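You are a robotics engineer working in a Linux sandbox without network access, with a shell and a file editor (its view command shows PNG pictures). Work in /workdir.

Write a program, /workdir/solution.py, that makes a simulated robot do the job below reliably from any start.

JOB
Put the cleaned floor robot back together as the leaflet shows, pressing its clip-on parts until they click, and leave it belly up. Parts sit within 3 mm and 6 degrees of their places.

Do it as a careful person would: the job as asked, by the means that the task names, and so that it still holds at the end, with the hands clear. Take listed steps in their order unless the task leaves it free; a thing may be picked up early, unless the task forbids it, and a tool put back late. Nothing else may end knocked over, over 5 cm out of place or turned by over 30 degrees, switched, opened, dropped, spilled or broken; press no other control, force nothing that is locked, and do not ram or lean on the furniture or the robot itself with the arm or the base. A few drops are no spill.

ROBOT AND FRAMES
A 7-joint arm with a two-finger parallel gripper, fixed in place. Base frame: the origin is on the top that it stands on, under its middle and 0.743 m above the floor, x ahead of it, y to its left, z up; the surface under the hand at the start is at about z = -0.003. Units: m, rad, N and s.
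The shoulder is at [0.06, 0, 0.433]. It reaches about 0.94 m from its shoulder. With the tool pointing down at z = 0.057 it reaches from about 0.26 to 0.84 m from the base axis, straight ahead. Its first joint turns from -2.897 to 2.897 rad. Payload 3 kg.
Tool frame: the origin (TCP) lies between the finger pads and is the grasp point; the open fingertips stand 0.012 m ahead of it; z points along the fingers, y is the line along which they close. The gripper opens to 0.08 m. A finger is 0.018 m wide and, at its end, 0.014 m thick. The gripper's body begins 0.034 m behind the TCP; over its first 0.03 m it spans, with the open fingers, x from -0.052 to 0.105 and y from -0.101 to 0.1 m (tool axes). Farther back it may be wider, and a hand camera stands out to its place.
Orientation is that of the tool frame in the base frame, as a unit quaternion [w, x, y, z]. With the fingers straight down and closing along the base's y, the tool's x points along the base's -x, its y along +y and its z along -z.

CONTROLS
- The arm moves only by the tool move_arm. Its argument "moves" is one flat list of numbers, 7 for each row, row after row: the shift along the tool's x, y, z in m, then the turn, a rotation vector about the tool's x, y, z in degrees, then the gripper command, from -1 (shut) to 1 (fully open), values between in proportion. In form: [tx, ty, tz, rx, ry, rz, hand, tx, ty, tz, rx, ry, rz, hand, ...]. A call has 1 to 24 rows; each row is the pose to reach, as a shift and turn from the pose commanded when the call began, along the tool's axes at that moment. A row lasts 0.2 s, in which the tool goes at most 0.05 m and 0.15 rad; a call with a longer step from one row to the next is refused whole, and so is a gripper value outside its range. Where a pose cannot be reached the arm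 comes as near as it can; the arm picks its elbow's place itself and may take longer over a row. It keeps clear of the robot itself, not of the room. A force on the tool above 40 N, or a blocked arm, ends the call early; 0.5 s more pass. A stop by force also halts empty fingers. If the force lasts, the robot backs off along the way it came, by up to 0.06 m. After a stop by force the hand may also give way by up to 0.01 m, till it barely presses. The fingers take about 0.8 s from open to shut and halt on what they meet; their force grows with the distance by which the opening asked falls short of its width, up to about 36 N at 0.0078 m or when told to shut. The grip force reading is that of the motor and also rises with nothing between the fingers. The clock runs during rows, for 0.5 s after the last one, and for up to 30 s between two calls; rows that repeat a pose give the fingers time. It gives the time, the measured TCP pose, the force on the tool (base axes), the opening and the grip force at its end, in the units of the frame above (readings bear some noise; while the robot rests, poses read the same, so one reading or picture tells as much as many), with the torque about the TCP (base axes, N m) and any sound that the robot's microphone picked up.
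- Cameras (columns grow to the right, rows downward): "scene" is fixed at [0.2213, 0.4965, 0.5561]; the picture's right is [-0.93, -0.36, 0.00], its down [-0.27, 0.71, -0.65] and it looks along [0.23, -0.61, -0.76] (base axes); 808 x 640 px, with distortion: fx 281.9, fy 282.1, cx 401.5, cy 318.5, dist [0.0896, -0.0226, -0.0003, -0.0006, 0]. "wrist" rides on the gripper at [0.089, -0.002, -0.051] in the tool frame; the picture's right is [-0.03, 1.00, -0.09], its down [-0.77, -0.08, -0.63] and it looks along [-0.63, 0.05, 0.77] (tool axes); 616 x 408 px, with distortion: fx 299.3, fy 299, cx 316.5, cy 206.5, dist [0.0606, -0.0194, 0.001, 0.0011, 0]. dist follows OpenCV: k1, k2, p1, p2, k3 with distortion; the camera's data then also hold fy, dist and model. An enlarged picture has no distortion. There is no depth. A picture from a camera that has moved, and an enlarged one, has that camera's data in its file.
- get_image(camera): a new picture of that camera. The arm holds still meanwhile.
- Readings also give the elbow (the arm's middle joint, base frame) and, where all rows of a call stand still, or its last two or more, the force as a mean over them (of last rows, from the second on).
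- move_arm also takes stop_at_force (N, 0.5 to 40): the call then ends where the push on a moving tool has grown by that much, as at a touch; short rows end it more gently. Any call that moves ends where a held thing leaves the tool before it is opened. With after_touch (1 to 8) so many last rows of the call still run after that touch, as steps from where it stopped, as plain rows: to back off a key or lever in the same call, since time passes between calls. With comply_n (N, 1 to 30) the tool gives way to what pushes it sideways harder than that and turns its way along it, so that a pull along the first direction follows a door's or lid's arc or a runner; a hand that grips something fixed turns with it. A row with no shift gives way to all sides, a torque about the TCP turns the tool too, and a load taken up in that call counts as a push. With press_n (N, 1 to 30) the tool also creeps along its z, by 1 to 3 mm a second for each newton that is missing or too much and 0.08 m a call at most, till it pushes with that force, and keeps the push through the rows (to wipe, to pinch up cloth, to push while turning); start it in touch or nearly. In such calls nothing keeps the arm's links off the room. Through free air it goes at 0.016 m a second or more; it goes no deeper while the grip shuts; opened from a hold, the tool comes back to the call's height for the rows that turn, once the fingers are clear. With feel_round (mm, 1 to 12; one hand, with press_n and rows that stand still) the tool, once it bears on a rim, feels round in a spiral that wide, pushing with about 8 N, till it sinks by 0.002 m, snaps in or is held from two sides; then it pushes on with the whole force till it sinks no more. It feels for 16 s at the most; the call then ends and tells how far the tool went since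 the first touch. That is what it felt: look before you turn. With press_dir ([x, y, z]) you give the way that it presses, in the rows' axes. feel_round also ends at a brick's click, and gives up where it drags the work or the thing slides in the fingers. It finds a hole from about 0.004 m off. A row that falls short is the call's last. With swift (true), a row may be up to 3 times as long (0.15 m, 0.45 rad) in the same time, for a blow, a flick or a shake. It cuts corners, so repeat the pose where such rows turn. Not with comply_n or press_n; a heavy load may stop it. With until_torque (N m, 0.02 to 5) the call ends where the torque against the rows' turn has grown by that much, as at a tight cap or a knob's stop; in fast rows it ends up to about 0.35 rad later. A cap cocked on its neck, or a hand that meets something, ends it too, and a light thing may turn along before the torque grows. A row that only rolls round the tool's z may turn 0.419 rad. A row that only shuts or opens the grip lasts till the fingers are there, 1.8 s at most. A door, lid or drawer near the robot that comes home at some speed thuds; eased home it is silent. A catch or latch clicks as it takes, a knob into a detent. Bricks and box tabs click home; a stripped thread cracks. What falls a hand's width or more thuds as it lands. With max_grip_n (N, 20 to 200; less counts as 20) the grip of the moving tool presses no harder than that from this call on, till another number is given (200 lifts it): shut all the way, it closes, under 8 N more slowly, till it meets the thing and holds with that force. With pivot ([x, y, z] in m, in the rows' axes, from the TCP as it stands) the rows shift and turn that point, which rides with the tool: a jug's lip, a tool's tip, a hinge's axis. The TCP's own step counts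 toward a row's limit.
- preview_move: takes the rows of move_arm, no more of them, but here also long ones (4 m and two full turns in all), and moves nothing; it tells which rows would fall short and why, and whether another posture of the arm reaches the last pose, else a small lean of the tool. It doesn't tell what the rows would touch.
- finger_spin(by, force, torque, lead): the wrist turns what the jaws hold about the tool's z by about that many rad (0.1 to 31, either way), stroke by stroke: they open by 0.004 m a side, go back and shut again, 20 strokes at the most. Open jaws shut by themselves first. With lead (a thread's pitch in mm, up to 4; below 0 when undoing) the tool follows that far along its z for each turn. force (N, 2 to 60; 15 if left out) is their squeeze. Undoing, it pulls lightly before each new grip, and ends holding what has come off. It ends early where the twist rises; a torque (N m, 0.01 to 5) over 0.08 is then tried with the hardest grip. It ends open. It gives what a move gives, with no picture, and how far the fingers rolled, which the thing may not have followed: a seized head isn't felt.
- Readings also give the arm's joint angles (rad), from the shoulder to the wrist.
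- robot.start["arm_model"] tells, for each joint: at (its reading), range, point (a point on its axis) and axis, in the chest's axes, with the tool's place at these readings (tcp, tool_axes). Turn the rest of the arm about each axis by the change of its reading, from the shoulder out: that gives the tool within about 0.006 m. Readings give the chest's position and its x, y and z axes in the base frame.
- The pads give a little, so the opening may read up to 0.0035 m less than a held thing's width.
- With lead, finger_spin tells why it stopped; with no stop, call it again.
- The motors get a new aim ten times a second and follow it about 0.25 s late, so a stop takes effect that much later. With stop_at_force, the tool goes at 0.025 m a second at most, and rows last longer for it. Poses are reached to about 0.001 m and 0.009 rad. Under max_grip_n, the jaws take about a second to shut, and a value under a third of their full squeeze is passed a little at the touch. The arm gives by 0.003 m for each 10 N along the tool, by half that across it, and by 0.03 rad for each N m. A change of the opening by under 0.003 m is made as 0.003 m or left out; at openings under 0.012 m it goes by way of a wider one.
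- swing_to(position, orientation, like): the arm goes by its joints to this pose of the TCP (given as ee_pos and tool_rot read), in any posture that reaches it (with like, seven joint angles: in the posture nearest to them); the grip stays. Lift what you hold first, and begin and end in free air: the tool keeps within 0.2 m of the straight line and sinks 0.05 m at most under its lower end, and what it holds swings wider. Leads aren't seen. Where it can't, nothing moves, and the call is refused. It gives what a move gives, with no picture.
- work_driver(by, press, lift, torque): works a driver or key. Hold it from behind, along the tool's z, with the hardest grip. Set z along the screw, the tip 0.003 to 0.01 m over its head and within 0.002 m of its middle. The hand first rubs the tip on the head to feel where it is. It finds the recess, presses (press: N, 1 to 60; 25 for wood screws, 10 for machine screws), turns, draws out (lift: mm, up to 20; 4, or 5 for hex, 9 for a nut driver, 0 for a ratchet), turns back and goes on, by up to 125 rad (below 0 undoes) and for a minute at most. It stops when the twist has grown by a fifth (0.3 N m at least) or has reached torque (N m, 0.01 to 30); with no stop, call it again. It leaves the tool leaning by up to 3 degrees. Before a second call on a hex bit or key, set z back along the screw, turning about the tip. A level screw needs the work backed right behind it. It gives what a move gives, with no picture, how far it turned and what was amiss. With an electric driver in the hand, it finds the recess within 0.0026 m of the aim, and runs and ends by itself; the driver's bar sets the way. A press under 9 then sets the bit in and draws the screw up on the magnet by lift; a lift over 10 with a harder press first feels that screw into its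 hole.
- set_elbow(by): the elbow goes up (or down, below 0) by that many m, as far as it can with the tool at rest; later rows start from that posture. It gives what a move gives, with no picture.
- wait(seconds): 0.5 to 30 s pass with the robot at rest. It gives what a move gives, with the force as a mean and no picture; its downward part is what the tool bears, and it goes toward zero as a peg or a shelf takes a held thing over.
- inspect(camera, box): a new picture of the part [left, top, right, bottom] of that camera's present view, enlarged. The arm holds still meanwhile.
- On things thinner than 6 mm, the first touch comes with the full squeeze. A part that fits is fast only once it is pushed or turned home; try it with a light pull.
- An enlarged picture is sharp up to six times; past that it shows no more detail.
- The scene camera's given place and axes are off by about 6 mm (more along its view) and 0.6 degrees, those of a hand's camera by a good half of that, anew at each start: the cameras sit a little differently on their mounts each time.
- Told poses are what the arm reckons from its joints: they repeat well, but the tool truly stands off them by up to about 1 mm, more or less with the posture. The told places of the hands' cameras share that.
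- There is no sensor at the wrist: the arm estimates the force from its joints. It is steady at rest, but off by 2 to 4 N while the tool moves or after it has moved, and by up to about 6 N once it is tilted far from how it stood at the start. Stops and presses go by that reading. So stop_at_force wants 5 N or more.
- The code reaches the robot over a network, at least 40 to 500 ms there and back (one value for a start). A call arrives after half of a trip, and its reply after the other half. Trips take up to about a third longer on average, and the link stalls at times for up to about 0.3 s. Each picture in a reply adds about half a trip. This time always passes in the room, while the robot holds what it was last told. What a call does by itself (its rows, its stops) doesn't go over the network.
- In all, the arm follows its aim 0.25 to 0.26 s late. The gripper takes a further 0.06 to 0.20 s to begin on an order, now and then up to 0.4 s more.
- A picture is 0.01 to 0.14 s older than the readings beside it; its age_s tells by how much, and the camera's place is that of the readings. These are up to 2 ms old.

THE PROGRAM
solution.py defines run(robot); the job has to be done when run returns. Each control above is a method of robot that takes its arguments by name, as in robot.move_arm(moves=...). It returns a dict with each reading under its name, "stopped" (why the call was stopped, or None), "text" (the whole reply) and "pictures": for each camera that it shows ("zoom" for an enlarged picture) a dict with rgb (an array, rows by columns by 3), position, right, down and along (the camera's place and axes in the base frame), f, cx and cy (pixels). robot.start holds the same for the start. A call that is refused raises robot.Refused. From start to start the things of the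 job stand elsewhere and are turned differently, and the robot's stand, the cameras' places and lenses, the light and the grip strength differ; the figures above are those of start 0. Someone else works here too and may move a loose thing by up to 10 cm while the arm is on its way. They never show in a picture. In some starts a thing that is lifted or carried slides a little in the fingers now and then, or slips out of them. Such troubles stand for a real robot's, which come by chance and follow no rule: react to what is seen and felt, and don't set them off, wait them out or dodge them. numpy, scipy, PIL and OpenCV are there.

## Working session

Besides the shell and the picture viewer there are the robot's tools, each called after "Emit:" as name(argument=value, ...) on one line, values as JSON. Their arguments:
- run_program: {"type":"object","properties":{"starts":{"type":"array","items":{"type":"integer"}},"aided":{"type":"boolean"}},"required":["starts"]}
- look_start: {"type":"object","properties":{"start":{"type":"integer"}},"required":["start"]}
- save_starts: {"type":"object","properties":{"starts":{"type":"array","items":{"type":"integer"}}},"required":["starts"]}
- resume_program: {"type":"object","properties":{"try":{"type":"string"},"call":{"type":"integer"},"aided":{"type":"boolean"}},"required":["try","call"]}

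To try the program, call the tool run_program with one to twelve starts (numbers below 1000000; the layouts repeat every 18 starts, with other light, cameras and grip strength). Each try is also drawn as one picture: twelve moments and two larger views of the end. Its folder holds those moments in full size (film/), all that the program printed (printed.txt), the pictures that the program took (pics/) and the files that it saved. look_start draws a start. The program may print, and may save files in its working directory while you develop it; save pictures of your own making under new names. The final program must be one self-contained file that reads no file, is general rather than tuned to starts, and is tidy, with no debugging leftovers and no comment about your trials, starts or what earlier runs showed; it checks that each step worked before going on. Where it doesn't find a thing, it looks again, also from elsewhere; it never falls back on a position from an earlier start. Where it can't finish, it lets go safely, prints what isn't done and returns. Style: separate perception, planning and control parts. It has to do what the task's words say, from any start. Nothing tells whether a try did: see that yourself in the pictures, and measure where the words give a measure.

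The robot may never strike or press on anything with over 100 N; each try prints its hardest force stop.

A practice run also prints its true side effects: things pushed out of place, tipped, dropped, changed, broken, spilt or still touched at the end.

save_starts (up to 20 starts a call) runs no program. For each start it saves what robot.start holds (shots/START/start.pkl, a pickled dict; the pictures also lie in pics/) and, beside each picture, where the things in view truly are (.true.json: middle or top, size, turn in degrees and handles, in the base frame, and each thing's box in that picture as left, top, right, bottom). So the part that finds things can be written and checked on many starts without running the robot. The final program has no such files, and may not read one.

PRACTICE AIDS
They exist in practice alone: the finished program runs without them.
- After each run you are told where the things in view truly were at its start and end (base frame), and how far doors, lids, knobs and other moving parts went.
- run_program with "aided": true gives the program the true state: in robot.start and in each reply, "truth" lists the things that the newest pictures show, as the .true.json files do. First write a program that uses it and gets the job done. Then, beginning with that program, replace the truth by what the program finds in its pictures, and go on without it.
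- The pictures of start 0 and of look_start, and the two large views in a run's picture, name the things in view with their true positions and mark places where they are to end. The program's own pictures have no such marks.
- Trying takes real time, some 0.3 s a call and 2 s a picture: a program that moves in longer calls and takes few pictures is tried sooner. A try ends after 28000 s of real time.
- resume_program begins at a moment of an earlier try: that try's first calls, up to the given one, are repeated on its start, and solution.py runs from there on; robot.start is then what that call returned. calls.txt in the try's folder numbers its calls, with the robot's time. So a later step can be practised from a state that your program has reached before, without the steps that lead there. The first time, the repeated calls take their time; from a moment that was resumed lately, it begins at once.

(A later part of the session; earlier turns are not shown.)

```bash
cd /workdir && cat lg; wc runs/020_start5/log.txt; grep -v 'checkpoint' runs/020_start5/log.txt | cut -c1-150 | sed 's/the push on the tool.*//' | head -150
```

```text
#!/bin/bash
# lg [run-glob] [grep]
d=$(ls -d /workdir/runs/*$1 | tail -1); grep -v '> mean force[^|]*$' $d/log.txt | sed 's/mean force: [^|]*| //; s/; the commanded pose is now the measured one//; s/-0\.0\b/0/g; s/\b0\.0\b/0/g' | grep -E "${2:-.}" | cut -c1-${3:-220}
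  522  6922 33093 runs/020_start5/log.txt
3 4:   > mean force: [0.76, 1.97, 0.92] 
7 4: body 0.907 1 0.966 
12 8: leaflet 0.762 1 <-48.3 202.9 -0.0|0.9 0.9 -5.3> 
36 29: calibrated 0.909 0.957 <2.3 -0.8 0.7|0.6 -0.2 -0.3> <369.9 126.4 3.7|0.0 -0.0 -78.9> 17 
41 37: spotted battery pack 0.979 {2.1 -1.8 0.4|0 t7} 
41 37: spotted battery cover 0.939 {-0.9 2.2 -3.3|-0 t1} 
41 37: spotted mesh screen 0.971 {0.5 -0.8 1.0|0 t1} 
41 37: spotted pleated filter 0.868 {-4.5 -2.9 -7.4|3 t7} 
41 37: spotted mop plate 0.954 {0.8 -1.9 2.2|-0 t5} 
41 37: spotted side brush 0.908 {-2.3 -0.8 -1.7|0 t3} 
46 47: spotted wheel module 0.976 {-1.7 -1.4 -2.5|-0 t0} 
52 61: spotted brush roller 0.899 {-1.3 0.2 2.2|180 t0} 
52 61: spotted axle clip 0.964 {0.6 -1.4 -1.1|1 t1} 
52 61: spotted axle clip 0.978 {0.3 -0.9 6.2|1 t2} 
52 61: spotted wheel module 0.953 {-0.8 -0.5 -1.2|0 t0} 
52 61: spotted side brush 0.884 {-2.6 -0.7 -2.0|0 t2} 
52 61: spotted dust box 0.897 {1.1 0.3 -2.9|0 t3} 
57 70: spotted brush guard 0.888 {-1.3 0.2 1.6|-0 t1} 
59 74: examined ball caster 0.952 0.952 1 {1.0 0.3 2.8|13 t0}  #1
59 74: surveyed 15 6 
64 86: examined battery pack 0.978 0.978 1 {2.8 -0.9 1.1|0 t8}  #2
64 86: grasp battery pack 0.127 0 True 0.0728 0.08 
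66 89: confirm 0.974 0.983 1 {2.6 -1.0 1.2|0 t8}  #3
69 94:   > mean force: [-0.26, 0.75, 1.79] 
69 94: gripped 0.0724 0.0728 [0.1 0.5 1.6] 
71 95: in hand 0.953 0.9 <-0.4 -0.1 -0.3|0.2 0.1 0.2> {1.9 -0.4 1.1|0 t8}  #4
73 100: refused [0.442 0.291 0.002 2.8 0.037 0.049 -2.93] [0.318 0.395 0.264 2.58 2.61 -0.207 0.885] 
74 104: refused [0.391 0.339 0.119 2.7 1.27 -0.075 -0.974] [0.318 0.395 0.264 2.58 2.61 -0.207 0.885] 
77 108: in hand 0.994 0.905 <0.3 -0.0 -0.2|0.1 -0.5 0.1> {-1.1 1.3 0.5|-0 t0}  #5
77 108: body 0.869 0.28 <-0.6 0.9 -0.4|0.1 0.1 -0.0> 1  #6
79 113:   at 59 for 58 [-1.1 1.5 1.8] <0.1 -0.7 1.0|-0.0 0.1 -0.2> 
80 115:   at 41.87 for 40.67 [-2.6 2.6 3.9] <-0.3 -0.4 1.2|-0.0 0.1 -0.2> 
80 115: release at 41.87 0 
81 116:   > mean force: [-1.22, 2.89, 0.86] 
84 120:   > mean force: [0.2, 0.53, 3.72] 
85 123:   ~ moved battery pack [0 0 -17] 0 
85 123:   > stopped in row 11: the force on the tool changed by as much as was asked; the commanded pose now lies on the row's line, as far along as t
86 125:   > mean force: [-2.41, 1.04, 16.99] | stops so far: 1, the hardest at 40 N | stopped in row 3: the force on the tool passed its limit at 40 N
86 125: press 0 [-0.5 2.6 0.9] 
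87 126:   > mean force: [-0.69, 2.55, 2.93] | stops so far: 1, the hardest at 40 N 
87 126: pushed battery pack 22.5 
88 127:   > stops so far: 1, the hardest at 40 N 
88 127: SEATED battery pack 22.5 0 {-0.9 1.9 2.1|0 t0} 
89 132:   > stops so far: 1, the hardest at 40 N 
90 133:   > mean force: [0.26, 2.76, 0.62] | stops so far: 1, the hardest at 40 N 
91 133: examined battery cover 0.974 0.974 1 {-1.1 -0.7 -0.1|-0 t2}  #7
91 133: grasp battery cover 0.0187 0 True 0.0115 0.027 
92 136:   > stops so far: 1, the hardest at 40 N 
93 136: confirm 0.955 0.962 1 {-1.0 -0.3 1.5|-0 t1}  #8
94 138:   > mean force: [-0.78, 1.71, 2.7] | stops so far: 1, the hardest at 40 N 
95 139:   > stops so far: 1, the hardest at 40 N 
96 141:   > stops so far: 1, the hardest at 40 N 
97 142:   > mean force: [0.13, 1.13, 3.22] | stops so far: 1, the hardest at 40 N 
97 142: gripped 0.0105 0.0115 [0.6 0.9 3.2] 
98 143:   > stops so far: 1, the hardest at 40 N 
99 143: in hand 0.969 0.721 <0.2 -0.2 -0.9|-0.2 0.6 0.0> {-0.1 -0.5 1.9|0 t0}  #9
100 145:   > stops so far: 1, the hardest at 40 N 
101 148:   > stops so far: 1, the hardest at 40 N 
102 150:   > stops so far: 1, the hardest at 40 N 
104 150: in hand 0.876 0.717 <-0.0 -0.0 -0.1|-0.0 -0.0 -0.2> {1.7 -0.9 2.5|1 t0}  #10
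104 150: body 0.909 0.306 <-0.4 -0.1 0.3|0.1 0.0 0.0> 2  #11
105 153:   > stops so far: 1, the hardest at 40 N 
106 155:   > stops so far: 1, the hardest at 40 N 
107 157:   > mean force: [-2.19, 3.36, 26.57] | heard: snap | stops so far: 1, the hardest at 40 N 
107 157: press -0.0012 [-2.2 3.1 27.8] 
108 159:   > mean force: [-0.66, 3.21, 5.45] | stops so far: 1, the hardest at 40 N 
108 159: release at 63.87 1 
109 160:   > mean force: [0.32, 2.64, 2.01] | stops so far: 1, the hardest at 40 N 
110 161:   > stops so far: 1, the hardest at 40 N 
110 161: SEATED battery cover 63 1 {1.2 -1.7 0.8|0 t0} 
111 165:   > stops so far: 1, the hardest at 40 N 
112 167:   > mean force: [-1.06, 1.82, 2.05] | stops so far: 1, the hardest at 40 N 
113 167: examined brush roller 0.904 0.904 1 {-1.0 -0.1 2.9|180 t0}  #12
113 167: grasp brush roller 0.0201 0 True 0.0297 0.046 
114 170:   > stops so far: 1, the hardest at 40 N 
116 170: confirm 0.887 0.902 0.996 {-0.7 0.2 2.4|-0 t0}  #13
117 172:   > mean force: [-1.02, 1.21, 1.51] | stops so far: 1, the hardest at 40 N 
118 173:   > stops so far: 1, the hardest at 40 N 
119 175:   > stops so far: 1, the hardest at 40 N 
120 176:   > mean force: [-1.31, 2.1, 3.25] | stops so far: 1, the hardest at 40 N 
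120 176: gripped 0.029 0.0297 [-1.5 2.3 3] 
121 178:   > stops so far: 1, the hardest at 40 N 
123 178: in hand 0.955 0.806 <0.1 -0.1 -0.9|0.0 0.2 -0.3> {0.5 0.4 2.7|0 t0}  #14
124 180:   > stops so far: 1, the hardest at 40 N 
125 181:   > stops so far: 1, the hardest at 40 N 
127 181: in hand 0.95 0.841 <0.5 -0.1 -0.6|0.0 -0.4 0.1> {0.4 0.8 3.1|0 t0}  #15
127 181: body 0.943 0.227 <1.5 -0.5 0.0|-0.2 -0.1 -0.1> 2  #16
128 184:   > stops so far: 1, the hardest at 40 N 
129 185:   > stops so far: 1, the hardest at 40 N 
129 185:   at 54.05 for 54.28 [-0.5 0.3 2.2] <-0.3 0.4 -0.2|0.0 0.4 0.1> 
129 185: release at 54.05 0 
130 187:   ~ moved brush roller [0 0 -11] 0 
130 187:   > mean force: [-0.79, 0.29, 1.79] | stops so far: 1, the hardest at 40 N 
131 188:   > stops so far: 1, the hardest at 40 N 
132 189:   > stops so far: 1, the hardest at 40 N 
133 190:   > mean force: [1.06, 1.9, -0.17] | stops so far: 1, the hardest at 40 N 
134 193:   > stops so far: 1, the hardest at 40 N | stopped in row 10: the force on the tool changed by as much as was asked; the commanded pose now l
135 195:   > mean force: [-3.06, -0.51, 26.63] | stops so far: 1, the hardest at 40 N 
135 195: press -0.0007 [-4 -0.8 31.3] 
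136 197:   > mean force: [-0.18, 1.53, 6.14] | stops so far: 1, the hardest at 40 N 
136 197: pushed brush roller 39.39 
137 198:   > stops so far: 1, the hardest at 40 N 
137 198: SEATED brush roller 39.39 0 {1.1 1.3 2.1|-0 t0} 
138 201:   > stops so far: 1, the hardest at 40 N 
139 202:   > mean force: [-0.51, 0.95, 1.25] | stops so far: 1, the hardest at 40 N 
140 202: examined axle clip 0.994 0.994 1 {0.4 -0.7 2.8|1 t1}  #17
140 202: grasp axle clip 0.216 0.193 True 0.0287 0.045 
141 205:   > stops so far: 1, the hardest at 40 N 
142 205: confirm 0.997 1 1 {0.5 -0.8 1.4|1 t1}  #18
143 207:   > mean force: [1.39, 3.33, 1.88] | stops so far: 1, the hardest at 40 N 
144 208:   > stops so far: 1, the hardest at 40 N 
145 210:   > stops so far: 1, the hardest at 40 N 
146 211:   > mean force: [-0.85, 2.65, 2.13] | stops so far: 1, the hardest at 40 N 
146 211: gripped 0.0276 0.0287 [-1 2.6 2.1] 
147 213:   > stops so far: 1, the hardest at 40 N 
148 213: in hand 0.994 0.629 <-0.4 -0.0 0.1|0.1 0.4 -0.1> {0.3 -0.5 2.0|-0 t1}  #19
149 214:   > stops so far: 1, the hardest at 40 N 
150 218:   > stops so far: 1, the hardest at 40 N 
151 218: in hand 0.986 0.621 <0.7 -0.2 -0.7|-0.1 1.6 0.2> {-0.7 0.6 1.7|-0 t2}  #20
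151 218: body 0.866 0.182 <-0.4 -0.1 0.2|0.0 -0.1 0.1> 1  #21
152 220:   > stops so far: 1, the hardest at 40 N 
153 222:   > stops so far: 1, the hardest at 40 N 
154 224:   > mean force: [-5.74, -6.19, 26.86] | heard: snap | stops so far: 1, the hardest at 40 N 
154 224: press -0.0013 [-6.2 -6.6 29.8] 
155 226:   > mean force: [-0.96, -3.44, 5.74] | stops so far: 1, the hardest at 40 N 
155 226: release at 60.88 1 
156 227:   > mean force: [-0.35, 1.49, 2.73] | stops so far: 1, the hardest at 40 N 
157 229:   > stops so far: 1, the hardest at 40 N 
157 229: SEATED axle clip 60 1 {-0.2 -0.1 0.7|0 t0} 
158 231:   > stops so far: 1, the hardest at 40 N 
159 232:   > stops so far: 1, the hardest at 40 N 
160 234:   > mean force: [1.1, 2.39, 0.56] | stops so far: 1, the hardest at 40 N 
161 234: examined axle clip 0.995 0.995 1 {0.4 0.2 4.2|0 t2}  #22
161 234: grasp axle clip 0.0432 0 True 0.0287 0.045 
162 237:   > stops so far: 1, the hardest at 40 N 
163 237: confirm 0.983 0.984 1 {0.8 0.2 1.6|0 t1}  #23
164 239:   > mean force: [-0.27, 2.7, 1.52] | stops so far: 1, the hardest at 40 N 
165 240:   > stops so far: 1, the hardest at 40 N 
166 242:   > stops so far: 1, the hardest at 40 N 
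167 243:   > mean force: [1.14, 0.44, 3.55] | stops so far: 1, the hardest at 40 N 
167 243: gripped 0.0276 0.0287 [1.2 0.5 3.6] 
168 244:   > stops so far: 1, the hardest at 40 N 
169 244: in hand 1.01 0.614 <-0.1 -0.0 -0.1|0.2 1.0 -0.2> {0.4 0.3 2.2|1 t1}  #24
170 247:   > stops so far: 1, the hardest at 40 N 
171 249:   > stops so far: 1, the hardest at 40 N 
172 251:   > stops so far: 1, the hardest at 40 N 
173 251: in hand 0.987 0.629 <0.2 -0.1 -0.0|0.0 0.5 -0.0> {0.8 0.3 1.4|0 t0}  #25
173 251: body 0.943 0.221 <-0.0 -0.1 -0.3|0.0 0.0 -0.0> 1  #26
174 253:   > stops so far: 1, the hardest at 40 N 
175 255:   > stops so far: 1, the hardest at 40 N 
```

```bash
cd /workdir && ls && wc -l src/*.py dev/*.py && cat dev/devlog.py && cat lg && cat build.py
```

```text
all.txt
build.py
dev
lg
m0.png
m1.png
m2.png
o1.txt
o2.txt
pics
runs
shots
solution.py
src
start0
v.png
v0.png
v1.png
v2.png
   134 src/a_geometry.py
   391 src/b_models.py
   189 src/c_fitting.py
   168 src/d_finding.py
   374 src/e_planning.py
   240 src/f_control.py
   321 src/g_job.py
    10 dev/aid.py
     4 dev/aided.py
    66 dev/devlog.py
    15 dev/m1.py
    18 dev/m2.py
    15 dev/m3.py
    11 dev/m4.py
    35 dev/meas.py
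    19 dev/p1.py
    14 dev/p2.py
     9 dev/p3.py
    15 dev/plot.py
     8 dev/rep.py
    10 dev/show.py
    25 dev/sv.py
    12 dev/t1.py
    14 dev/t2.py
    26 dev/t3.py
     8 dev/truth.py
    51 dev/util.py
    10 dev/x1.py
    21 dev/x2.py
    82 dev/xlib.py
  2315 total
# ---- development only ----
import time as _time, pickle as _pickle, os as _os, traceback as _tb
_LOG = open('log.txt', 'w'); _N = [0, 0.0, 0]; _T0 = _time.time()
def _fmt(v):
    if isinstance(v, np.ndarray) and v.shape == (4, 4):
        return '<%.1f %.1f %.1f|%.1f %.1f %.1f>' % (*v[:3, 3] * 1e3, *np.degrees(rotation_vector(v[:3, :3])))
    if isinstance(v, np.ndarray): return '[' + ' '.join('%.3g' % x for x in v.ravel()) + ']'
    if isinstance(v, (float, np.floating)): return '%.4g' % v if abs(v) >= 10 else '%.3g' % v
    return str(v)
def log(*a, show=None):
    tag = ''
    if show is not None and show.matches:
        _N[2] += 1; tag = ' #%d' % _N[2]; ims = []
        for m in show.matches:
            im = (255 * (m.view.rgb[:, :, ::-1] / 255.) ** .7).astype(np.uint8).copy()
            for p, k in zip(m.view.project(m.points)[0], m.pull(0, .3e-3)[1]):
                cv2.circle(im, tuple(int(v) for v in np.round(p * 16)), 18, (0, 255, 0) if k > .5 else (0, 0, 255), -1, cv2.LINE_AA, 4)
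            ims.append(im)
        h = max(i.shape[0] for i in ims)
        cv2.imwrite('fit%03d.jpg' % _N[2], np.hstack([np.pad(i, ((0, h - i.shape[0]), (0, 4), (0, 0))) for i in ims[-4:]]), [cv2.IMWRITE_JPEG_QUALITY, 80])
    print('%d %.0f:' % (_N[0], _N[1]), *map(_fmt, a), tag, file=_LOG, flush=True)
class _Spy:
    def __init__(s, r): s.r = r; s.start = r.start; s.Refused = r.Refused; s.known = []; s.job = None; _SPY.append(s); _note(s, r.start.get('truth'))
    def __getattr__(s, n):
        def call(**k):
            rep = getattr(s.r, n)(**k); _N[0] += 1; _N[1] = rep.get('time_s', _N[1]); _note(s, rep.get('truth')); s.last = rep
            known = ('time_s', 'ee_pos', 'tool_rot', 'contact_force', 'moment', 'width', 'grasp_force', 'joint', 'elbow', 'chest', 'truth')
            extra = [l for l in rep['text'].split('\n') if not l.startswith(known)]
            if extra and n != 'inspect': log('  >', ' | '.join(extra)[:260])
            return rep
        return call
_SPY = []
def off(kind, pose):
    T = _SPY[0].known; s = T[0]['size'][0] / .301 if T else 1
    P = [true_pose(t, s) for t in T if t['name'] == kind.name]
    if not P: return '-'
    p = min(P, key=lambda p: distance(p, pose)); d = (inverse(p) @ pose)[:3, 3] * 1e3
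    return '{%.1f %.1f %.1f|%.0f t%.0f}' % (*d, np.degrees(wrap(yaw_of(pose) - yaw_of(p), 2 * np.pi if kind is ROLLER else kind.period)), np.degrees(tilt_of(pose)))
def _note(spy, truth):
    for t in truth or []:
        same = [u for u in spy.known if u['name'] == t['name']]
        if 'centre' not in t or (t['name'] not in KINDS and t['name'] != 'floor robot body'): continue
        seen = [u['centre'] for u in truth if u['name'] == t['name'] and u is not t]
        dist = lambda u: np.linalg.norm(np.subtract(u['centre'], t['centre'])) + (u['centre'] in seen)
        u = min(same, key=dist, default=None); n = len(KINDS[t['name']].seats) if t['name'] in KINDS else 1
        if u is None or (len(same) < n and dist(u) > .12): spy.known.append(dict(t)); continue
        job = getattr(spy, 'job', None); held = job and job.hand.load and job.hand.load.kind.name == t['name']
        if dist(u) > .0025 and not held: log('  ~ moved', t['name'], np.subtract(t['centre'], u['centre']) * 1e3, t['yaw'] - u['yaw'])
        u.update(centre=t['centre'], yaw=t['yaw'])
def checkpoint(job):
    w = job.world; job.arm.robot.job = job; pack = lambda L: [(s.pose, s.half, s.cylinder) for s in L]
    st = dict(body=w.body, scale=w.scale, parts=[(p.kind.name, p.pose, p.seat) for p in w.parts], leaflet=pack(w.leaflet), heaps=pack(w.heaps), bench=w.bench, lost=job.lost_at,
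              mount=job.camera.mount, goal=job.arm.goal, opening=job.arm.opening, start={k: v for k, v in job.arm.robot.start.items() if k != 'pictures'}, wrist=job.camera.lens, n=_N[0], known=job.arm.robot.known)
    st['wrist'] = dict(st['wrist'], rgb=np.zeros(st['wrist']['rgb'].shape[:2] + (0,)))
    _pickle.dump(st, open('ck%d.pkl' % _N[0], 'wb')); log('---- checkpoint')
def _resume(robot, path):
    st = _pickle.load(open(path, 'rb')); now = robot.start; robot.start = dict(st['start'], pictures=dict(wrist=st['wrist'])); job = Job(robot); job.arm._read(dict(now, stopped=None)); _N[0] = st['n']
    w = job.world; w.body, w.scale, w.bench, job.lost_at, robot.known = st['body'], st['scale'], st['bench'], st['lost'], st['known']
    w.parts = [Part(KINDS[n], p, s) for n, p, s in st['parts']]; w.leaflet, w.heaps = ([Solid(*c) for c in st[k]] for k in ('leaflet', 'heaps'))
    job.camera.mount[:] = st['mount']; job.arm.goal, job.arm.opening = st['goal'], st['opening']
    job.run()
_run = run
def run(robot):
    try: _resume(_Spy(robot), RESUME) if RESUME else _run(_Spy(robot))
    except Exception: log(' | '.join(l.strip() for l in _tb.format_exc().splitlines() if l.startswith('  File') or not l.startswith(' ')).replace('File "solution.py", line',''))
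    log('real time', _time.time() - _T0, 'cpu', _time.process_time())
#!/bin/bash
# lg [run-glob] [grep]
d=$(ls -d /workdir/runs/*$1 | tail -1); grep -v '> mean force[^|]*$' $d/log.txt | sed 's/mean force: [^|]*| //; s/; the commanded pose is now the measured one//; s/-0\.0\b/0/g; s/\b0\.0\b/0/g' | grep -E "${2:-.}" | cut -c1-${3:-220}
import sys,glob,re
src=''.join(open(f).read() for f in sorted(glob.glob('/workdir/src/[a-z]_*.py')))
if len(sys.argv)>1:
    src+='\n\n'+'\n'.join(open(f'/workdir/dev/{n}.py').read() for n in sys.argv[1:] if '/' not in n)
    src+='\nRESUME=%r\n'%next(('/workdir/'+n for n in sys.argv[1:] if '/' in n),None)
else:
    src=''.join(l for l in src.splitlines(True) if not l.rstrip().endswith('# DEV'))
compile(src,'solution.py','exec');open('/workdir/solution.py','w').write(src);print(len(src.splitlines()),'lines')
```

```bash
cd /workdir && cat src/a_geometry.py src/b_models.py
```

```text
"""Reassembles the floor robot in the order of its leaflet.

Perception fits edge models of the body and its parts to pictures of the hand camera, which
it calibrates on the body. Planning picks reachable, collision-free views, grasps and paths.
Control moves the arm. The job part strings these together and checks every step.
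"""
from contextlib import suppress
from dataclasses import dataclass, field, replace
from functools import lru_cache
from itertools import islice, product

import cv2
import numpy as np
from scipy import fft, ndimage
from scipy.spatial.transform import Rotation

# ======================================================================================
# Geometry
# ======================================================================================

MM = 1e-3
EX, EY, EZ = np.eye(3)


def unit(v):
    v = np.asarray(v, float)
    return v / np.maximum(np.linalg.norm(v, axis=-1, keepdims=True), 1e-12)


def rotation(vector):
    return cv2.Rodrigues(np.asarray(vector, float))[0]


def rotation_vector(matrix):
    """Axis times angle of a rotation matrix, exact for small angles too."""
    half = 0.5 * (matrix - matrix.T)[[2, 0, 1], [1, 2, 0]]
    if np.trace(matrix) > 2.9999:
        return half
    return cv2.Rodrigues(np.ascontiguousarray(matrix))[0].ravel()


def frame(position=(0, 0, 0), axes=None, yaw=0.0):
    """4 x 4 pose from a position and either a rotation matrix or a turn about z."""
    pose = np.eye(4)
    pose[:3, :3] = rotation(EZ * yaw) if axes is None else axes
    pose[:3, 3] = position
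    return pose


def inverse(pose):
    return frame(-pose[:3, :3].T @ pose[:3, 3], pose[:3, :3].T)


def transform(pose, points):
    return np.asarray(points, float) @ pose[:3, :3].T + pose[:3, 3]


def shifted(pose, shift):
    return frame(pose[:3, 3] + shift, pose[:3, :3])


def yaw_of(pose):
    return np.arctan2(pose[1, 0], pose[0, 0])


def tilt_of(pose):
    return np.arccos(np.clip(pose[2, 2], -1, 1))


def wrap(angle, period=2 * np.pi):
    return (angle + period / 2) % period - period / 2


def distance(a, b):
    return np.linalg.norm(a[:3, 3] - b[:3, 3])


def angle_between(a, b):
    return np.arccos(np.clip((np.sum(a[:3, :3] * b[:3, :3]) - 1) / 2, -1, 1))


def swing(start, end):
    """Rotation vector of the shortest turn from one unit vector to another."""
    axis = np.cross(start, end)
    return unit(axis) * np.arctan2(np.linalg.norm(axis), np.dot(start, end))


@dataclass
class Solid:
    """A box, or a cylinder about its z, given by its pose and half sizes."""
    pose: np.ndarray
    half: np.ndarray
    cylinder: bool = False

    def placed(self, pose, scale=1.0):
        local = frame(self.pose[:3, 3] * scale, self.pose[:3, :3])
        return Solid(pose @ local, self.half * scale, self.cylinder)

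    def corners(self):
        return transform(self.pose, np.array(list(product((-1, 1), repeat=3))) * self.half)

    def distance_from(self, point):
        """A quick lower bound of one point's distance."""
        return (np.abs((point - self.pose[:3, 3]) @ self.pose[:3, :3]) - self.half).max()

    def gap(self, points):
        """Signed distance of points from the surface."""
        local = np.abs((points - self.pose[:3, 3]) @ self.pose[:3, :3])
        over = local - self.half
        if self.cylinder:
            over = np.c_[np.hypot(local[:, 0], local[:, 1]) - self.half[0], over[:, 2]]
        return np.linalg.norm(np.maximum(over, 0), axis=1) + np.minimum(over.max(1), 0)

    def hides(self, points, eye, grow=0.0):
        """Which points have this solid between them and the eye."""
        start = (points - self.pose[:3, 3]) @ self.pose[:3, :3]
        way = (eye - points) @ self.pose[:3, :3] + 1e-12
        half = self.half + grow
        low, high = (-half - start) / way, (half - start) / way
        enter, leave = np.minimum(low, high).max(1), np.maximum(low, high).min(1)
        if self.cylinder:
            a = (way[:, :2] ** 2).sum(1)
            b = (way[:, :2] * start[:, :2]).sum(1)
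            root = np.sqrt(np.maximum(b * b - a * ((start[:, :2] ** 2).sum(1) - half[0] ** 2), 0))
            enter, leave = np.maximum(enter, (-b - root) / a), np.minimum(leave, (root - b) / a)
        return (enter < leave) & (leave > 0) & (enter < 1)


def block(x, y, z):
    """Axis-aligned solid from three ranges in mm."""
    ranges = np.array([x, y, z], float) * MM
    return Solid(frame(ranges.mean(1)), np.abs(ranges[:, 1] - ranges[:, 0]) / 2)


# ======================================================================================
# Models of the kit, in mm at nominal size; one common scale is measured on the body
# ======================================================================================

class Shape:
    """Sampled edges and solids of a rigid thing. Its origin is the middle of its underside.

    A sample has a point, a tangent, the normals of the faces on either side, the radius to
    which the edge is rounded, a side (for a cylinder's outline), a contrast (1 where the
    inside of a flat outline is the brighter side, -1 the darker, 0 either) and a weight.
    """

    def __init__(self, spacing=2.0):
        self.spacing = spacing
        self.samples = np.zeros((0, 18))
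        self.solids = []

    def _add(self, points, tangent, face_a, face_b, radius=0.0, side=0, contrast=0, weight=1.0,
             owner=-1):
        rows = np.zeros((len(points), 18))
        rows[:, 0:3], rows[:, 3:6], rows[:, 6:9], rows[:, 9:12] = points * MM, tangent, face_a, face_b
        rows[:, 12:] = radius * MM, side, contrast, weight * self.spacing, owner, len(self.samples)
        self.samples = np.vstack([self.samples, rows])

    def line(self, start, end, face_a=EZ, face_b=EZ, **traits):
        start, end = np.array(start, float), np.array(end, float)
        count = int((np.linalg.norm(end - start) - 1) / self.spacing)
        if count > 0:
            along = (np.arange(count) - (count - 1) / 2)[:, None] * self.spacing
            tangent = unit(end - start)
            self._add((start + end) / 2 + along * tangent, tangent, face_a, face_b, **traits)
        return self

    def outline(self, corners, z, **traits):
        """A flat, closed polygon, given anticlockwise."""
        for a, b in zip(corners, corners[1:] + corners[:1]):
            self.line((*a, z), (*b, z), **traits)
        return self

    def rectangle(self, centre, size, **traits):
        (x, y, z), w, h = centre, size[0] / 2, size[1] / 2
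        corners = [(x - w, y - h), (x + w, y - h), (x + w, y + h), (x - w, y + h)]
        return self.outline(corners, z, **traits)

    def _spokes(self, radius, axes, arc=(0, 2 * np.pi)):
        count = max(10, int(radius * (arc[1] - arc[0]) / self.spacing))
        angle = arc[0] + (np.arange(count)[:, None] + 0.5) * (arc[1] - arc[0]) / count
        return np.cos(angle) * axes[:, 0] + np.sin(angle) * axes[:, 1]

    def circle(self, centre, radius, arc=(0, 2 * np.pi), **traits):
        out = self._spokes(radius, np.eye(3), arc)
        self._add(centre + out * radius, np.cross(EZ, out), EZ, EZ, **traits)
        return self

    def box(self, centre, size, radius=0.0, yaw=0.0, weight=1.0):
        axes = rotation(EZ * yaw).T
        core = axes * (np.array(size)[:, None] / 2 - radius)
        for k, a, b in product(range(3), (-1, 1), (-1, 1)):
            i, j = (k + 1) % 3, (k + 2) % 3
            middle = centre + a * core[i] + b * core[j]
            self.line(middle - core[k], middle + core[k], a * axes[i], b * axes[j],
                      radius=radius, weight=weight, owner=len(self.solids))
        self.solids.append(Solid(frame(np.array(centre) * MM, yaw=yaw), np.array(size) * MM / 2))
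        return self

    def cylinder(self, centre, axis, diameter, length, radius=0.0, weight=1.0, flank=1.0):
        axes = rotation(swing(EZ, axis))
        out = self._spokes(diameter / 2, axes)
        reach = axis * (length / 2 - radius)
        for end in (-1, 1):
            self._add(centre + end * reach + out * (diameter / 2 - radius), np.cross(axis, out),
                      out, end * axis, radius=radius, weight=weight, owner=len(self.solids))
            self.line(centre - reach, centre + reach, radius=diameter / 2, side=end,
                      weight=weight * flank, owner=len(self.solids))
        half = np.array([diameter, diameter, length]) * MM / 2
        self.solids.append(Solid(frame(np.array(centre) * MM, axes), half, True))
        return self

    def dome(self, centre, radius, weight=1.0):
        out = self._spokes(radius, np.eye(3))
        self._add(centre + 0 * out, np.cross(EZ, out), out, EZ, radius=radius, weight=weight,
                  owner=len(self.solids))
        self.solids.append(Solid(frame(np.array(centre) * MM), np.full(3, 0.8 * radius * MM), True))
        return self

    def seen_from(self, eye):
        """Visible samples for an eye in this shape's frame: their indices, points and weights."""
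        rows = self.samples
        points, tangent, face_a, face_b = rows[:, 0:3], rows[:, 3:6], rows[:, 6:9], rows[:, 9:12]
        radius, side, _, weight, owner = rows[:, 12:17].T
        sight = eye - points
        across = np.cross(tangent, sight)
        clear = np.linalg.norm(across, axis=1) > 1.5 * radius
        away = np.where(clear, np.linalg.norm(across, axis=1), 1.0)
        sees_a, sees_b = (sight * face_a).sum(1) > 0, (sight * face_b).sum(1) > 0
        outward = np.where(side != 0, side, np.sign((across * (face_a + face_b)).sum(1)))
        crease = sees_a & sees_b & (side == 0)
        grazing = unit(across) * (outward / np.sqrt(1 - (radius / away) ** 2))[:, None]
        points = points + radius[:, None] * np.where(crease[:, None], unit(face_a + face_b), grazing)
        weight = np.where(crease, weight / (1 + (radius / (0.5 * MM)) ** 2), weight)
        visible = (sees_a | sees_b | (side != 0)) & (weight > 0) & clear
        for k, solid in enumerate(self.solids):
            visible &= (owner == k) | ~solid.hides(points, eye, -0.15 * MM)
        index = np.flatnonzero(visible)
        return index, points[index], weight[index]


DECK, ROLLER_AXLE, MAT = 66.0, 16.0, 8.0


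def body_shape():
    shape = Shape(spacing=3.0)
    shape.rectangle((0, 82, DECK), (110.8, 50.9))
    shape.rectangle((0, 12, DECK), (159.0, 74.9))
    shape.rectangle((0, 12, DECK - 3), (152, 61.9), contrast=-1)
    shape.rectangle((0, -70.1, DECK), (94.9, 74.9))
    half = [(13.9, -104.6), (13.9, -89.5), (38.4, -89.5), (38.4, -50.7), (13.9, -50.7), (13.9, -35.7)]
    shape.outline(half + [(-x, y) for x, y in half[::-1]], DECK - 3, contrast=-1)
    shape.rectangle((98.2, 98.1, DECK + 0.2), (50.3, 32.4), contrast=1)
    shape.circle((0, -127.3, DECK), 14.4)
    for side in (-1, 1):
        shape.rectangle((side * 126.2, 12, DECK), (31.8, 83.8))
        shape.rectangle((side * 93.1, 12, DECK), (17.8, 30.8))
        shape.rectangle((side * 34, -128.2, DECK + 0.6), (16.3, 20.3))
        shape.circle((side * 108.1, -104.2, DECK + 1.3), 13)
        for x, y in ((130.1, 76.1), (68, 64.1), (62.1, -44.1), (130.2, -62.1)):
            shape.circle((side * x, y, DECK + 0.4), 2.9, weight=0.5)
        shape.circle((side * 108.1, -104.2, DECK + 11.2), 2.9, weight=0.5)
        shape.circle((side * 60, 129.1, DECK + 8), 2.9, weight=0.5)
    return shape


def body_hull():
    """The body as an obstacle: a square with round corners, and its pegs."""
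    shape = Shape().box((0, 0, DECK / 2), (300, 170, DECK)).box((0, 0, DECK / 2), (170, 300, DECK))
    for side in (-1, 1):
        for y in (-85, 85):
            shape.cylinder((side * 85, y, DECK / 2), EZ, 130, DECK)
        shape.cylinder((side * 108.1, -104.2, DECK + 5.6), EZ, 6, 11.2)
        shape.cylinder((side * 60, 129.1, DECK + 4), EZ, 6, 8)
    return shape


def leaflet_shape():
    """An A3 sheet that leans back on a prop. Its origin is the middle of its lower edge."""
    lean = rotation(EX * np.pi / 3)
    top, front, half = 297 * lean[:, 1], lean[:, 2], 210 * EX
    shape = Shape(6.0).line(-half, half, front, -EZ).line(top + half, top - half, front, EZ, weight=3)
    shape.line(half, half + top, front, EX).line(top - half, -half, front, -EX)
    shape.solids = [block((-210, 210), (0, 297), (-10, -1)).placed(frame(axes=lean)),
                    block((-210, 210), (100, 190), (5, 130)), block((-210, 210), (150, 170), (130, 245))]
    return shape


def battery_shape():
    return Shape().box((0, 0, 19), (76, 38, 38), 2.5).rectangle((0, 0, 38), (52.5, 23.5), contrast=1)


def cover_shape():
    return Shape().box((0, 0, 1.5), (94, 74, 3), 0.7).box((0, 0, 9), (40, 12, 12), 2)


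def roller_shape():
    shape = Shape().cylinder((0, 0, ROLLER_AXLE), EX, 26, 146, 1, flank=0.2)
    for end in (-1, 1):
        shape.cylinder((end * 86.25, 0, ROLLER_AXLE), EX, 7, 26.5, weight=2)
    return shape


def clip_shape():
    return Shape(1.0).box((0, 0, 9), (30, 17, 18), 1.2)


def guard_shape():
    shape = Shape().box((0, 0, 17.3), (14, 32, 11.4), 2).box((0, 0, 10.6), (16, 62, 2), 0.3, weight=0.5)
    for side in (-1, 1):
        shape.box((0, side * 33.5, 5.25), (158, 7, 10.5), 0.6)
        shape.box((side * 77, 0, 5.25), (4.2, 60, 10.5), 0.6)
        shape.box((side * 42, 0, 10.6), (4, 62, 2), 0.3, weight=0.5)
    return shape


def wheel_shape():
    shape = Shape().box((0, 0, 22), (82.9, 30.9, 44), 1.7)
    return shape.cylinder((0, 0, 34), EY, 63, 18, 1, weight=0.3, flank=0)


def dust_box_shape():
    shape = Shape().box((0, 0, 23), (110, 50, 46), 0.3)
    return shape.rectangle((0, 0, 46), (104.4, 44.4))


def mesh_shape():
    shape = Shape().box((0, 0, 2.4), (102, 42, 4.8), 0.8).box((0, 0, 11.5), (32, 8, 13), 1.5)
    return shape.rectangle((0, 0, 4.8), (94, 34))


def filter_shape():
    shape = Shape().box((0, 0, 11.1), (110, 50, 9.8), 1.1).box((0, 0, 3), (103, 43, 6), 0.5, weight=0.5)
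    return shape.rectangle((0, 0, 16.7), (101.4, 42), contrast=1, weight=0.5)


def mop_shape():
    return Shape().box((0, 0, 13.4), (190, 32, 5.2), 2).box((0, 0, 5.4), (190, 32, 10.8), weight=0.5)


def side_brush_shape():
    shape = Shape(1.0).cylinder((0, 0, 13), EZ, 24, 5.6, 1.3).cylinder((0, 0, 5.2), EZ, 24, 10.4)
    for yaw in np.radians([0, 120, 240]):
        turn = rotation(EZ * yaw)
        shape.box(turn @ (18, 0, 5.6), (16, 5, 3.6), 0.8, yaw)
        for side in (-1, 1):
            ends = [turn @ (28, -side * 0.9, 5.5), turn @ (50, -side * 3.6, 5.5)]
            shape.line(*ends[::side], contrast=-1, weight=0.3)
    return shape


def caster_shape():
    shape = Shape(1.0).cylinder((0, 0, 12), EZ, 27.8, 24, 2)
    return shape.circle((0, 0, 32.4), 5, weight=0.5).dome((0, 0, 22.5), 11, 0.5)


@dataclass
class Paint:
    """A part's colour at the spots of a small grid: ranges of hue, saturation and brightness."""
    xs: tuple
    ys: tuple
    z: float
    hue: tuple = (0, 360)
    saturation: tuple = (0, 0.12)
    brightness: tuple = (0.65, 3)


@dataclass
class Grip:
    """Where the fingers go on a part: the direction in which they close, the width between them,
    the height of their tips and the places (x, y) that will do.
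    A grip that cannot seat the part serves to fetch it from an awkward spot."""
    closing: float
    width: float
    tip: float
    places: tuple = ((0, 0),)
    seats: bool = True


@dataclass(eq=False)
class Kind:
    """A kind of part. `seats` are its places (x, y, turn) in the body. Its underside is at `entry`
    as it meets the rim of its seat and at `home` once it sits; gripping fingers have to stay above
    `floor`. `push` is where fingertips press it home, `period` the turn after which its shape is
    the same."""
    name: str
    shape: Shape
    paint: Paint
    seats: list
    entry: float
    home: float
    floor: float
    grips: list
    push: Grip
    clicks: bool = False
    period: float = np.pi


ALONG, ACROSS = 0.0, np.pi / 2
OFF_CENTRE = ((20, 0), (-20, 0), (40, 0), (-40, 0))
BLUE, GREEN, ORANGE, YELLOW = (188, 240), (90, 160), (12, 40), (44, 68)
BLACK, GREY, WHITE = (0, 0.75), (0.8, 1.15), (1.1, 3)
BODY, BODY_HULL, LEAFLET = body_shape(), body_hull(), leaflet_shape()

BATTERY = Kind(
    "battery pack", battery_shape(), Paint((-31, 31), (-10, 0, 10), 38, BLUE, (0.1, 1)),
    seats=[(0, -70.1, 0)], entry=63, home=25, floor=63, push=Grip(ALONG, 0, 38),
    grips=[Grip(ACROSS, 38, 24), Grip(ALONG, 76, 24), Grip(ACROSS, 38, 24, OFF_CENTRE[:2], seats=False),
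           Grip(ALONG, 76, 27, ((0, 10), (0, -10)), seats=False)])
COVER = Kind(
    "battery cover", cover_shape(), Paint((-35, 0, 35), (-24, 24), 3, GREEN, (0.04, 0.25)),
    seats=[(0, -70.1, 0)], entry=66, home=63, floor=66, push=Grip(ALONG, 0, 15), clicks=True,
    grips=[Grip(ACROSS, 12, 5), Grip(ALONG, 40, 5)])
ROLLER = Kind(
    "brush roller", roller_shape(), Paint((-60, -30, 0, 30, 60), (-5, 5), 27, ORANGE, (0.4, 2)),
    seats=[(0, 12, 0)], entry=53.5, home=41, floor=63, push=Grip(ALONG, 0, 31),
    grips=[Grip(ACROSS, 31, 11.5), Grip(ACROSS, 31, 10, OFF_CENTRE, seats=False),
           Grip(ACROSS, 7, 11.5, ((88, 0), (-88, 0)), seats=False)])
CLIP = Kind(
    "axle clip", clip_shape(), Paint((-8, 0, 8), (-2, 2), 18, YELLOW, (0.28, 2), (0.9, 3)),
    seats=[(-93.1, 12, ACROSS), (93.1, 12, ACROSS)], entry=66, home=60, floor=66, push=Grip(ALONG, 0, 18),
    grips=[Grip(ALONG, 30, 7.5), Grip(ACROSS, 17, 5, seats=False)])
GUARD = Kind(
    "brush guard", guard_shape(), Paint((0,), (-9, 0, 9), 23, ORANGE, (0.3, 2)),
    seats=[(0, 12, 0)], entry=66, home=63, floor=66, push=Grip(ACROSS, 0, 23), clicks=True,
    grips=[Grip(ALONG, 14, 13.6), Grip(ACROSS, 32, 13.6)])
WHEEL = Kind(
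    "wheel module", wheel_shape(), Paint((-35, 0, 35), (-9, 9), 44, saturation=(0, 0.2), brightness=BLACK),
    seats=[(-126.2, 12, ACROSS), (126.2, 12, ACROSS)], entry=66, home=22, floor=78, push=Grip(ACROSS, 0, 66),
    clicks=True, grips=[Grip(ACROSS, 18, 48)])
DUST_BOX = Kind(
    "dust box", dust_box_shape(), Paint((-35, 0, 35), (-10, 10), 25, brightness=GREY),
    seats=[(0, 82, 0)], entry=66, home=30, floor=75, push=Grip(ACROSS, 41, 46),
    grips=[Grip(ACROSS, 50, 30), Grip(ACROSS, 50, 30, OFF_CENTRE, seats=False),
           Grip(ALONG, 2.8, 32, ((53.6, 0), (-53.6, 0)), seats=False)])
MESH = Kind(
    "mesh screen", mesh_shape(), Paint((-10, 0, 10), (0,), 17, ORANGE, (0.2, 2)),
    seats=[(0, 82, 0)], entry=76, home=50, floor=76, push=Grip(ALONG, 0, 18),
    grips=[Grip(ALONG, 32, 7), Grip(ACROSS, 8, 7)])
FILTER = Kind(
    "pleated filter", filter_shape(), Paint((-40, 0, 40), (-12, 12), 17, brightness=WHITE),
    seats=[(0, 82, 0)], entry=76, home=70, floor=76, push=Grip(ACROSS, 43, 16),
    grips=[Grip(ACROSS, 50, 7.5), Grip(ACROSS, 50, 6, OFF_CENTRE, seats=False)])
MOP = Kind(
    "mop plate", mop_shape(), Paint((-80, -40, 0, 40, 80), (-6, 6), 16, BLUE, (0.22, 0.5)),
    seats=[(0, 129.1, 0)], entry=74, home=66, floor=67, push=Grip(ALONG, 0, 16),
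    grips=[Grip(ACROSS, 32, 4, ((70, 0), (-70, 0))), Grip(ACROSS, 32, 4, ((0, 0), *OFF_CENTRE), seats=False)])
SIDE_BRUSH = Kind(
    "side brush", side_brush_shape(), Paint((-4, 4), (-4, 4), 16, brightness=WHITE),
    seats=[(-108.1, -104.2, 0), (108.1, -104.2, 0)], entry=77.2, home=67.3, floor=67.3, push=Grip(ALONG, 0, 16),
    period=2 * np.pi / 3, grips=[Grip(turn, 24, 8.8) for turn in np.radians([30, 90, 150])])
CASTER = Kind(
    "ball caster", caster_shape(), Paint((-3, 3), (-3, 3), 30, brightness=WHITE),
    seats=[(0, -127.3, 0)], entry=66, home=50, floor=67, push=Grip(ALONG, 0, 32.4),
    period=np.pi / 6, grips=[Grip(turn, 27.8, 12) for turn in np.radians(range(0, 180, 30))])

LEAFLET_ORDER = [BATTERY, COVER, ROLLER, CLIP, GUARD, WHEEL, DUST_BOX, MESH, FILTER, MOP, SIDE_BRUSH, CASTER]


@dataclass(eq=False)
class Part:
    kind: Kind
    pose: np.ndarray
    seat: tuple = None


class World:
    """What is known of the bench."""
    STAND = [block((-210, 152), (-128, 218), (82, 102)),
             Solid(frame((0, 0, 0.04)), np.array([0.122, 0.122, 0.05]), True),
             Solid(frame((0.06, 0, 0.32)), np.array([0.085, 0.085, 0.22]), True),
             Solid(frame((-0.155, 0.175, 0.6)), np.array([0.04, 0.04, 0.5]), True)]

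    def __init__(self):
        self.body, self.scale = np.eye(4), 1.0
        self.parts, self.leaflet, self.heaps = [], [], []
        self.bench = None

    def in_body(self, x, y, z, yaw=0.0):
        return self.body @ frame(np.array([x, y, z]) * MM * self.scale, yaw=yaw)

    def in_seat(self, seat, height):
        return self.in_body(*seat[:2], height, seat[2])

    def height_of(self, pose):
        """How high a pose is in the body, in the models' mm."""
        return (inverse(self.body) @ pose)[2, 3] / self.scale / MM

    def move_body(self, pose):
        for part in self.parts:
            if part.seat:
                part.pose = pose @ inverse(self.body) @ part.pose
        self.body = pose

    def loose(self, kind):
        return [part for part in self.parts if part.kind is kind and not part.seat]

    def free_seats(self, kind):
        taken = [part.seat[:2] for part in self.parts if part.kind is kind and part.seat]
        return [seat for seat in kind.seats if seat[:2] not in taken]

    def lacks(self, kind):
        return len(self.loose(kind)) < len(self.free_seats(kind))

    def solids_of(self, shape, pose):
        return [solid.placed(pose, self.scale) for solid in shape.solids]

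    def corners_of(self, shape, pose):
        return np.vstack([solid.corners() for solid in self.solids_of(shape, pose)])

    def footprint(self, shape, pose):
        return cv2.convexHull(self.corners_of(shape, pose)[:, :2].astype(np.float32))

    def tall(self):
        return self.STAND + self.leaflet

    def kit(self, *without):
        """The solids of the parts."""
        return [solid for part in self.parts if part not in without
                for solid in self.solids_of(part.kind.shape, part.pose)]

    def hull(self):
        return self.solids_of(BODY_HULL, self.body)
```

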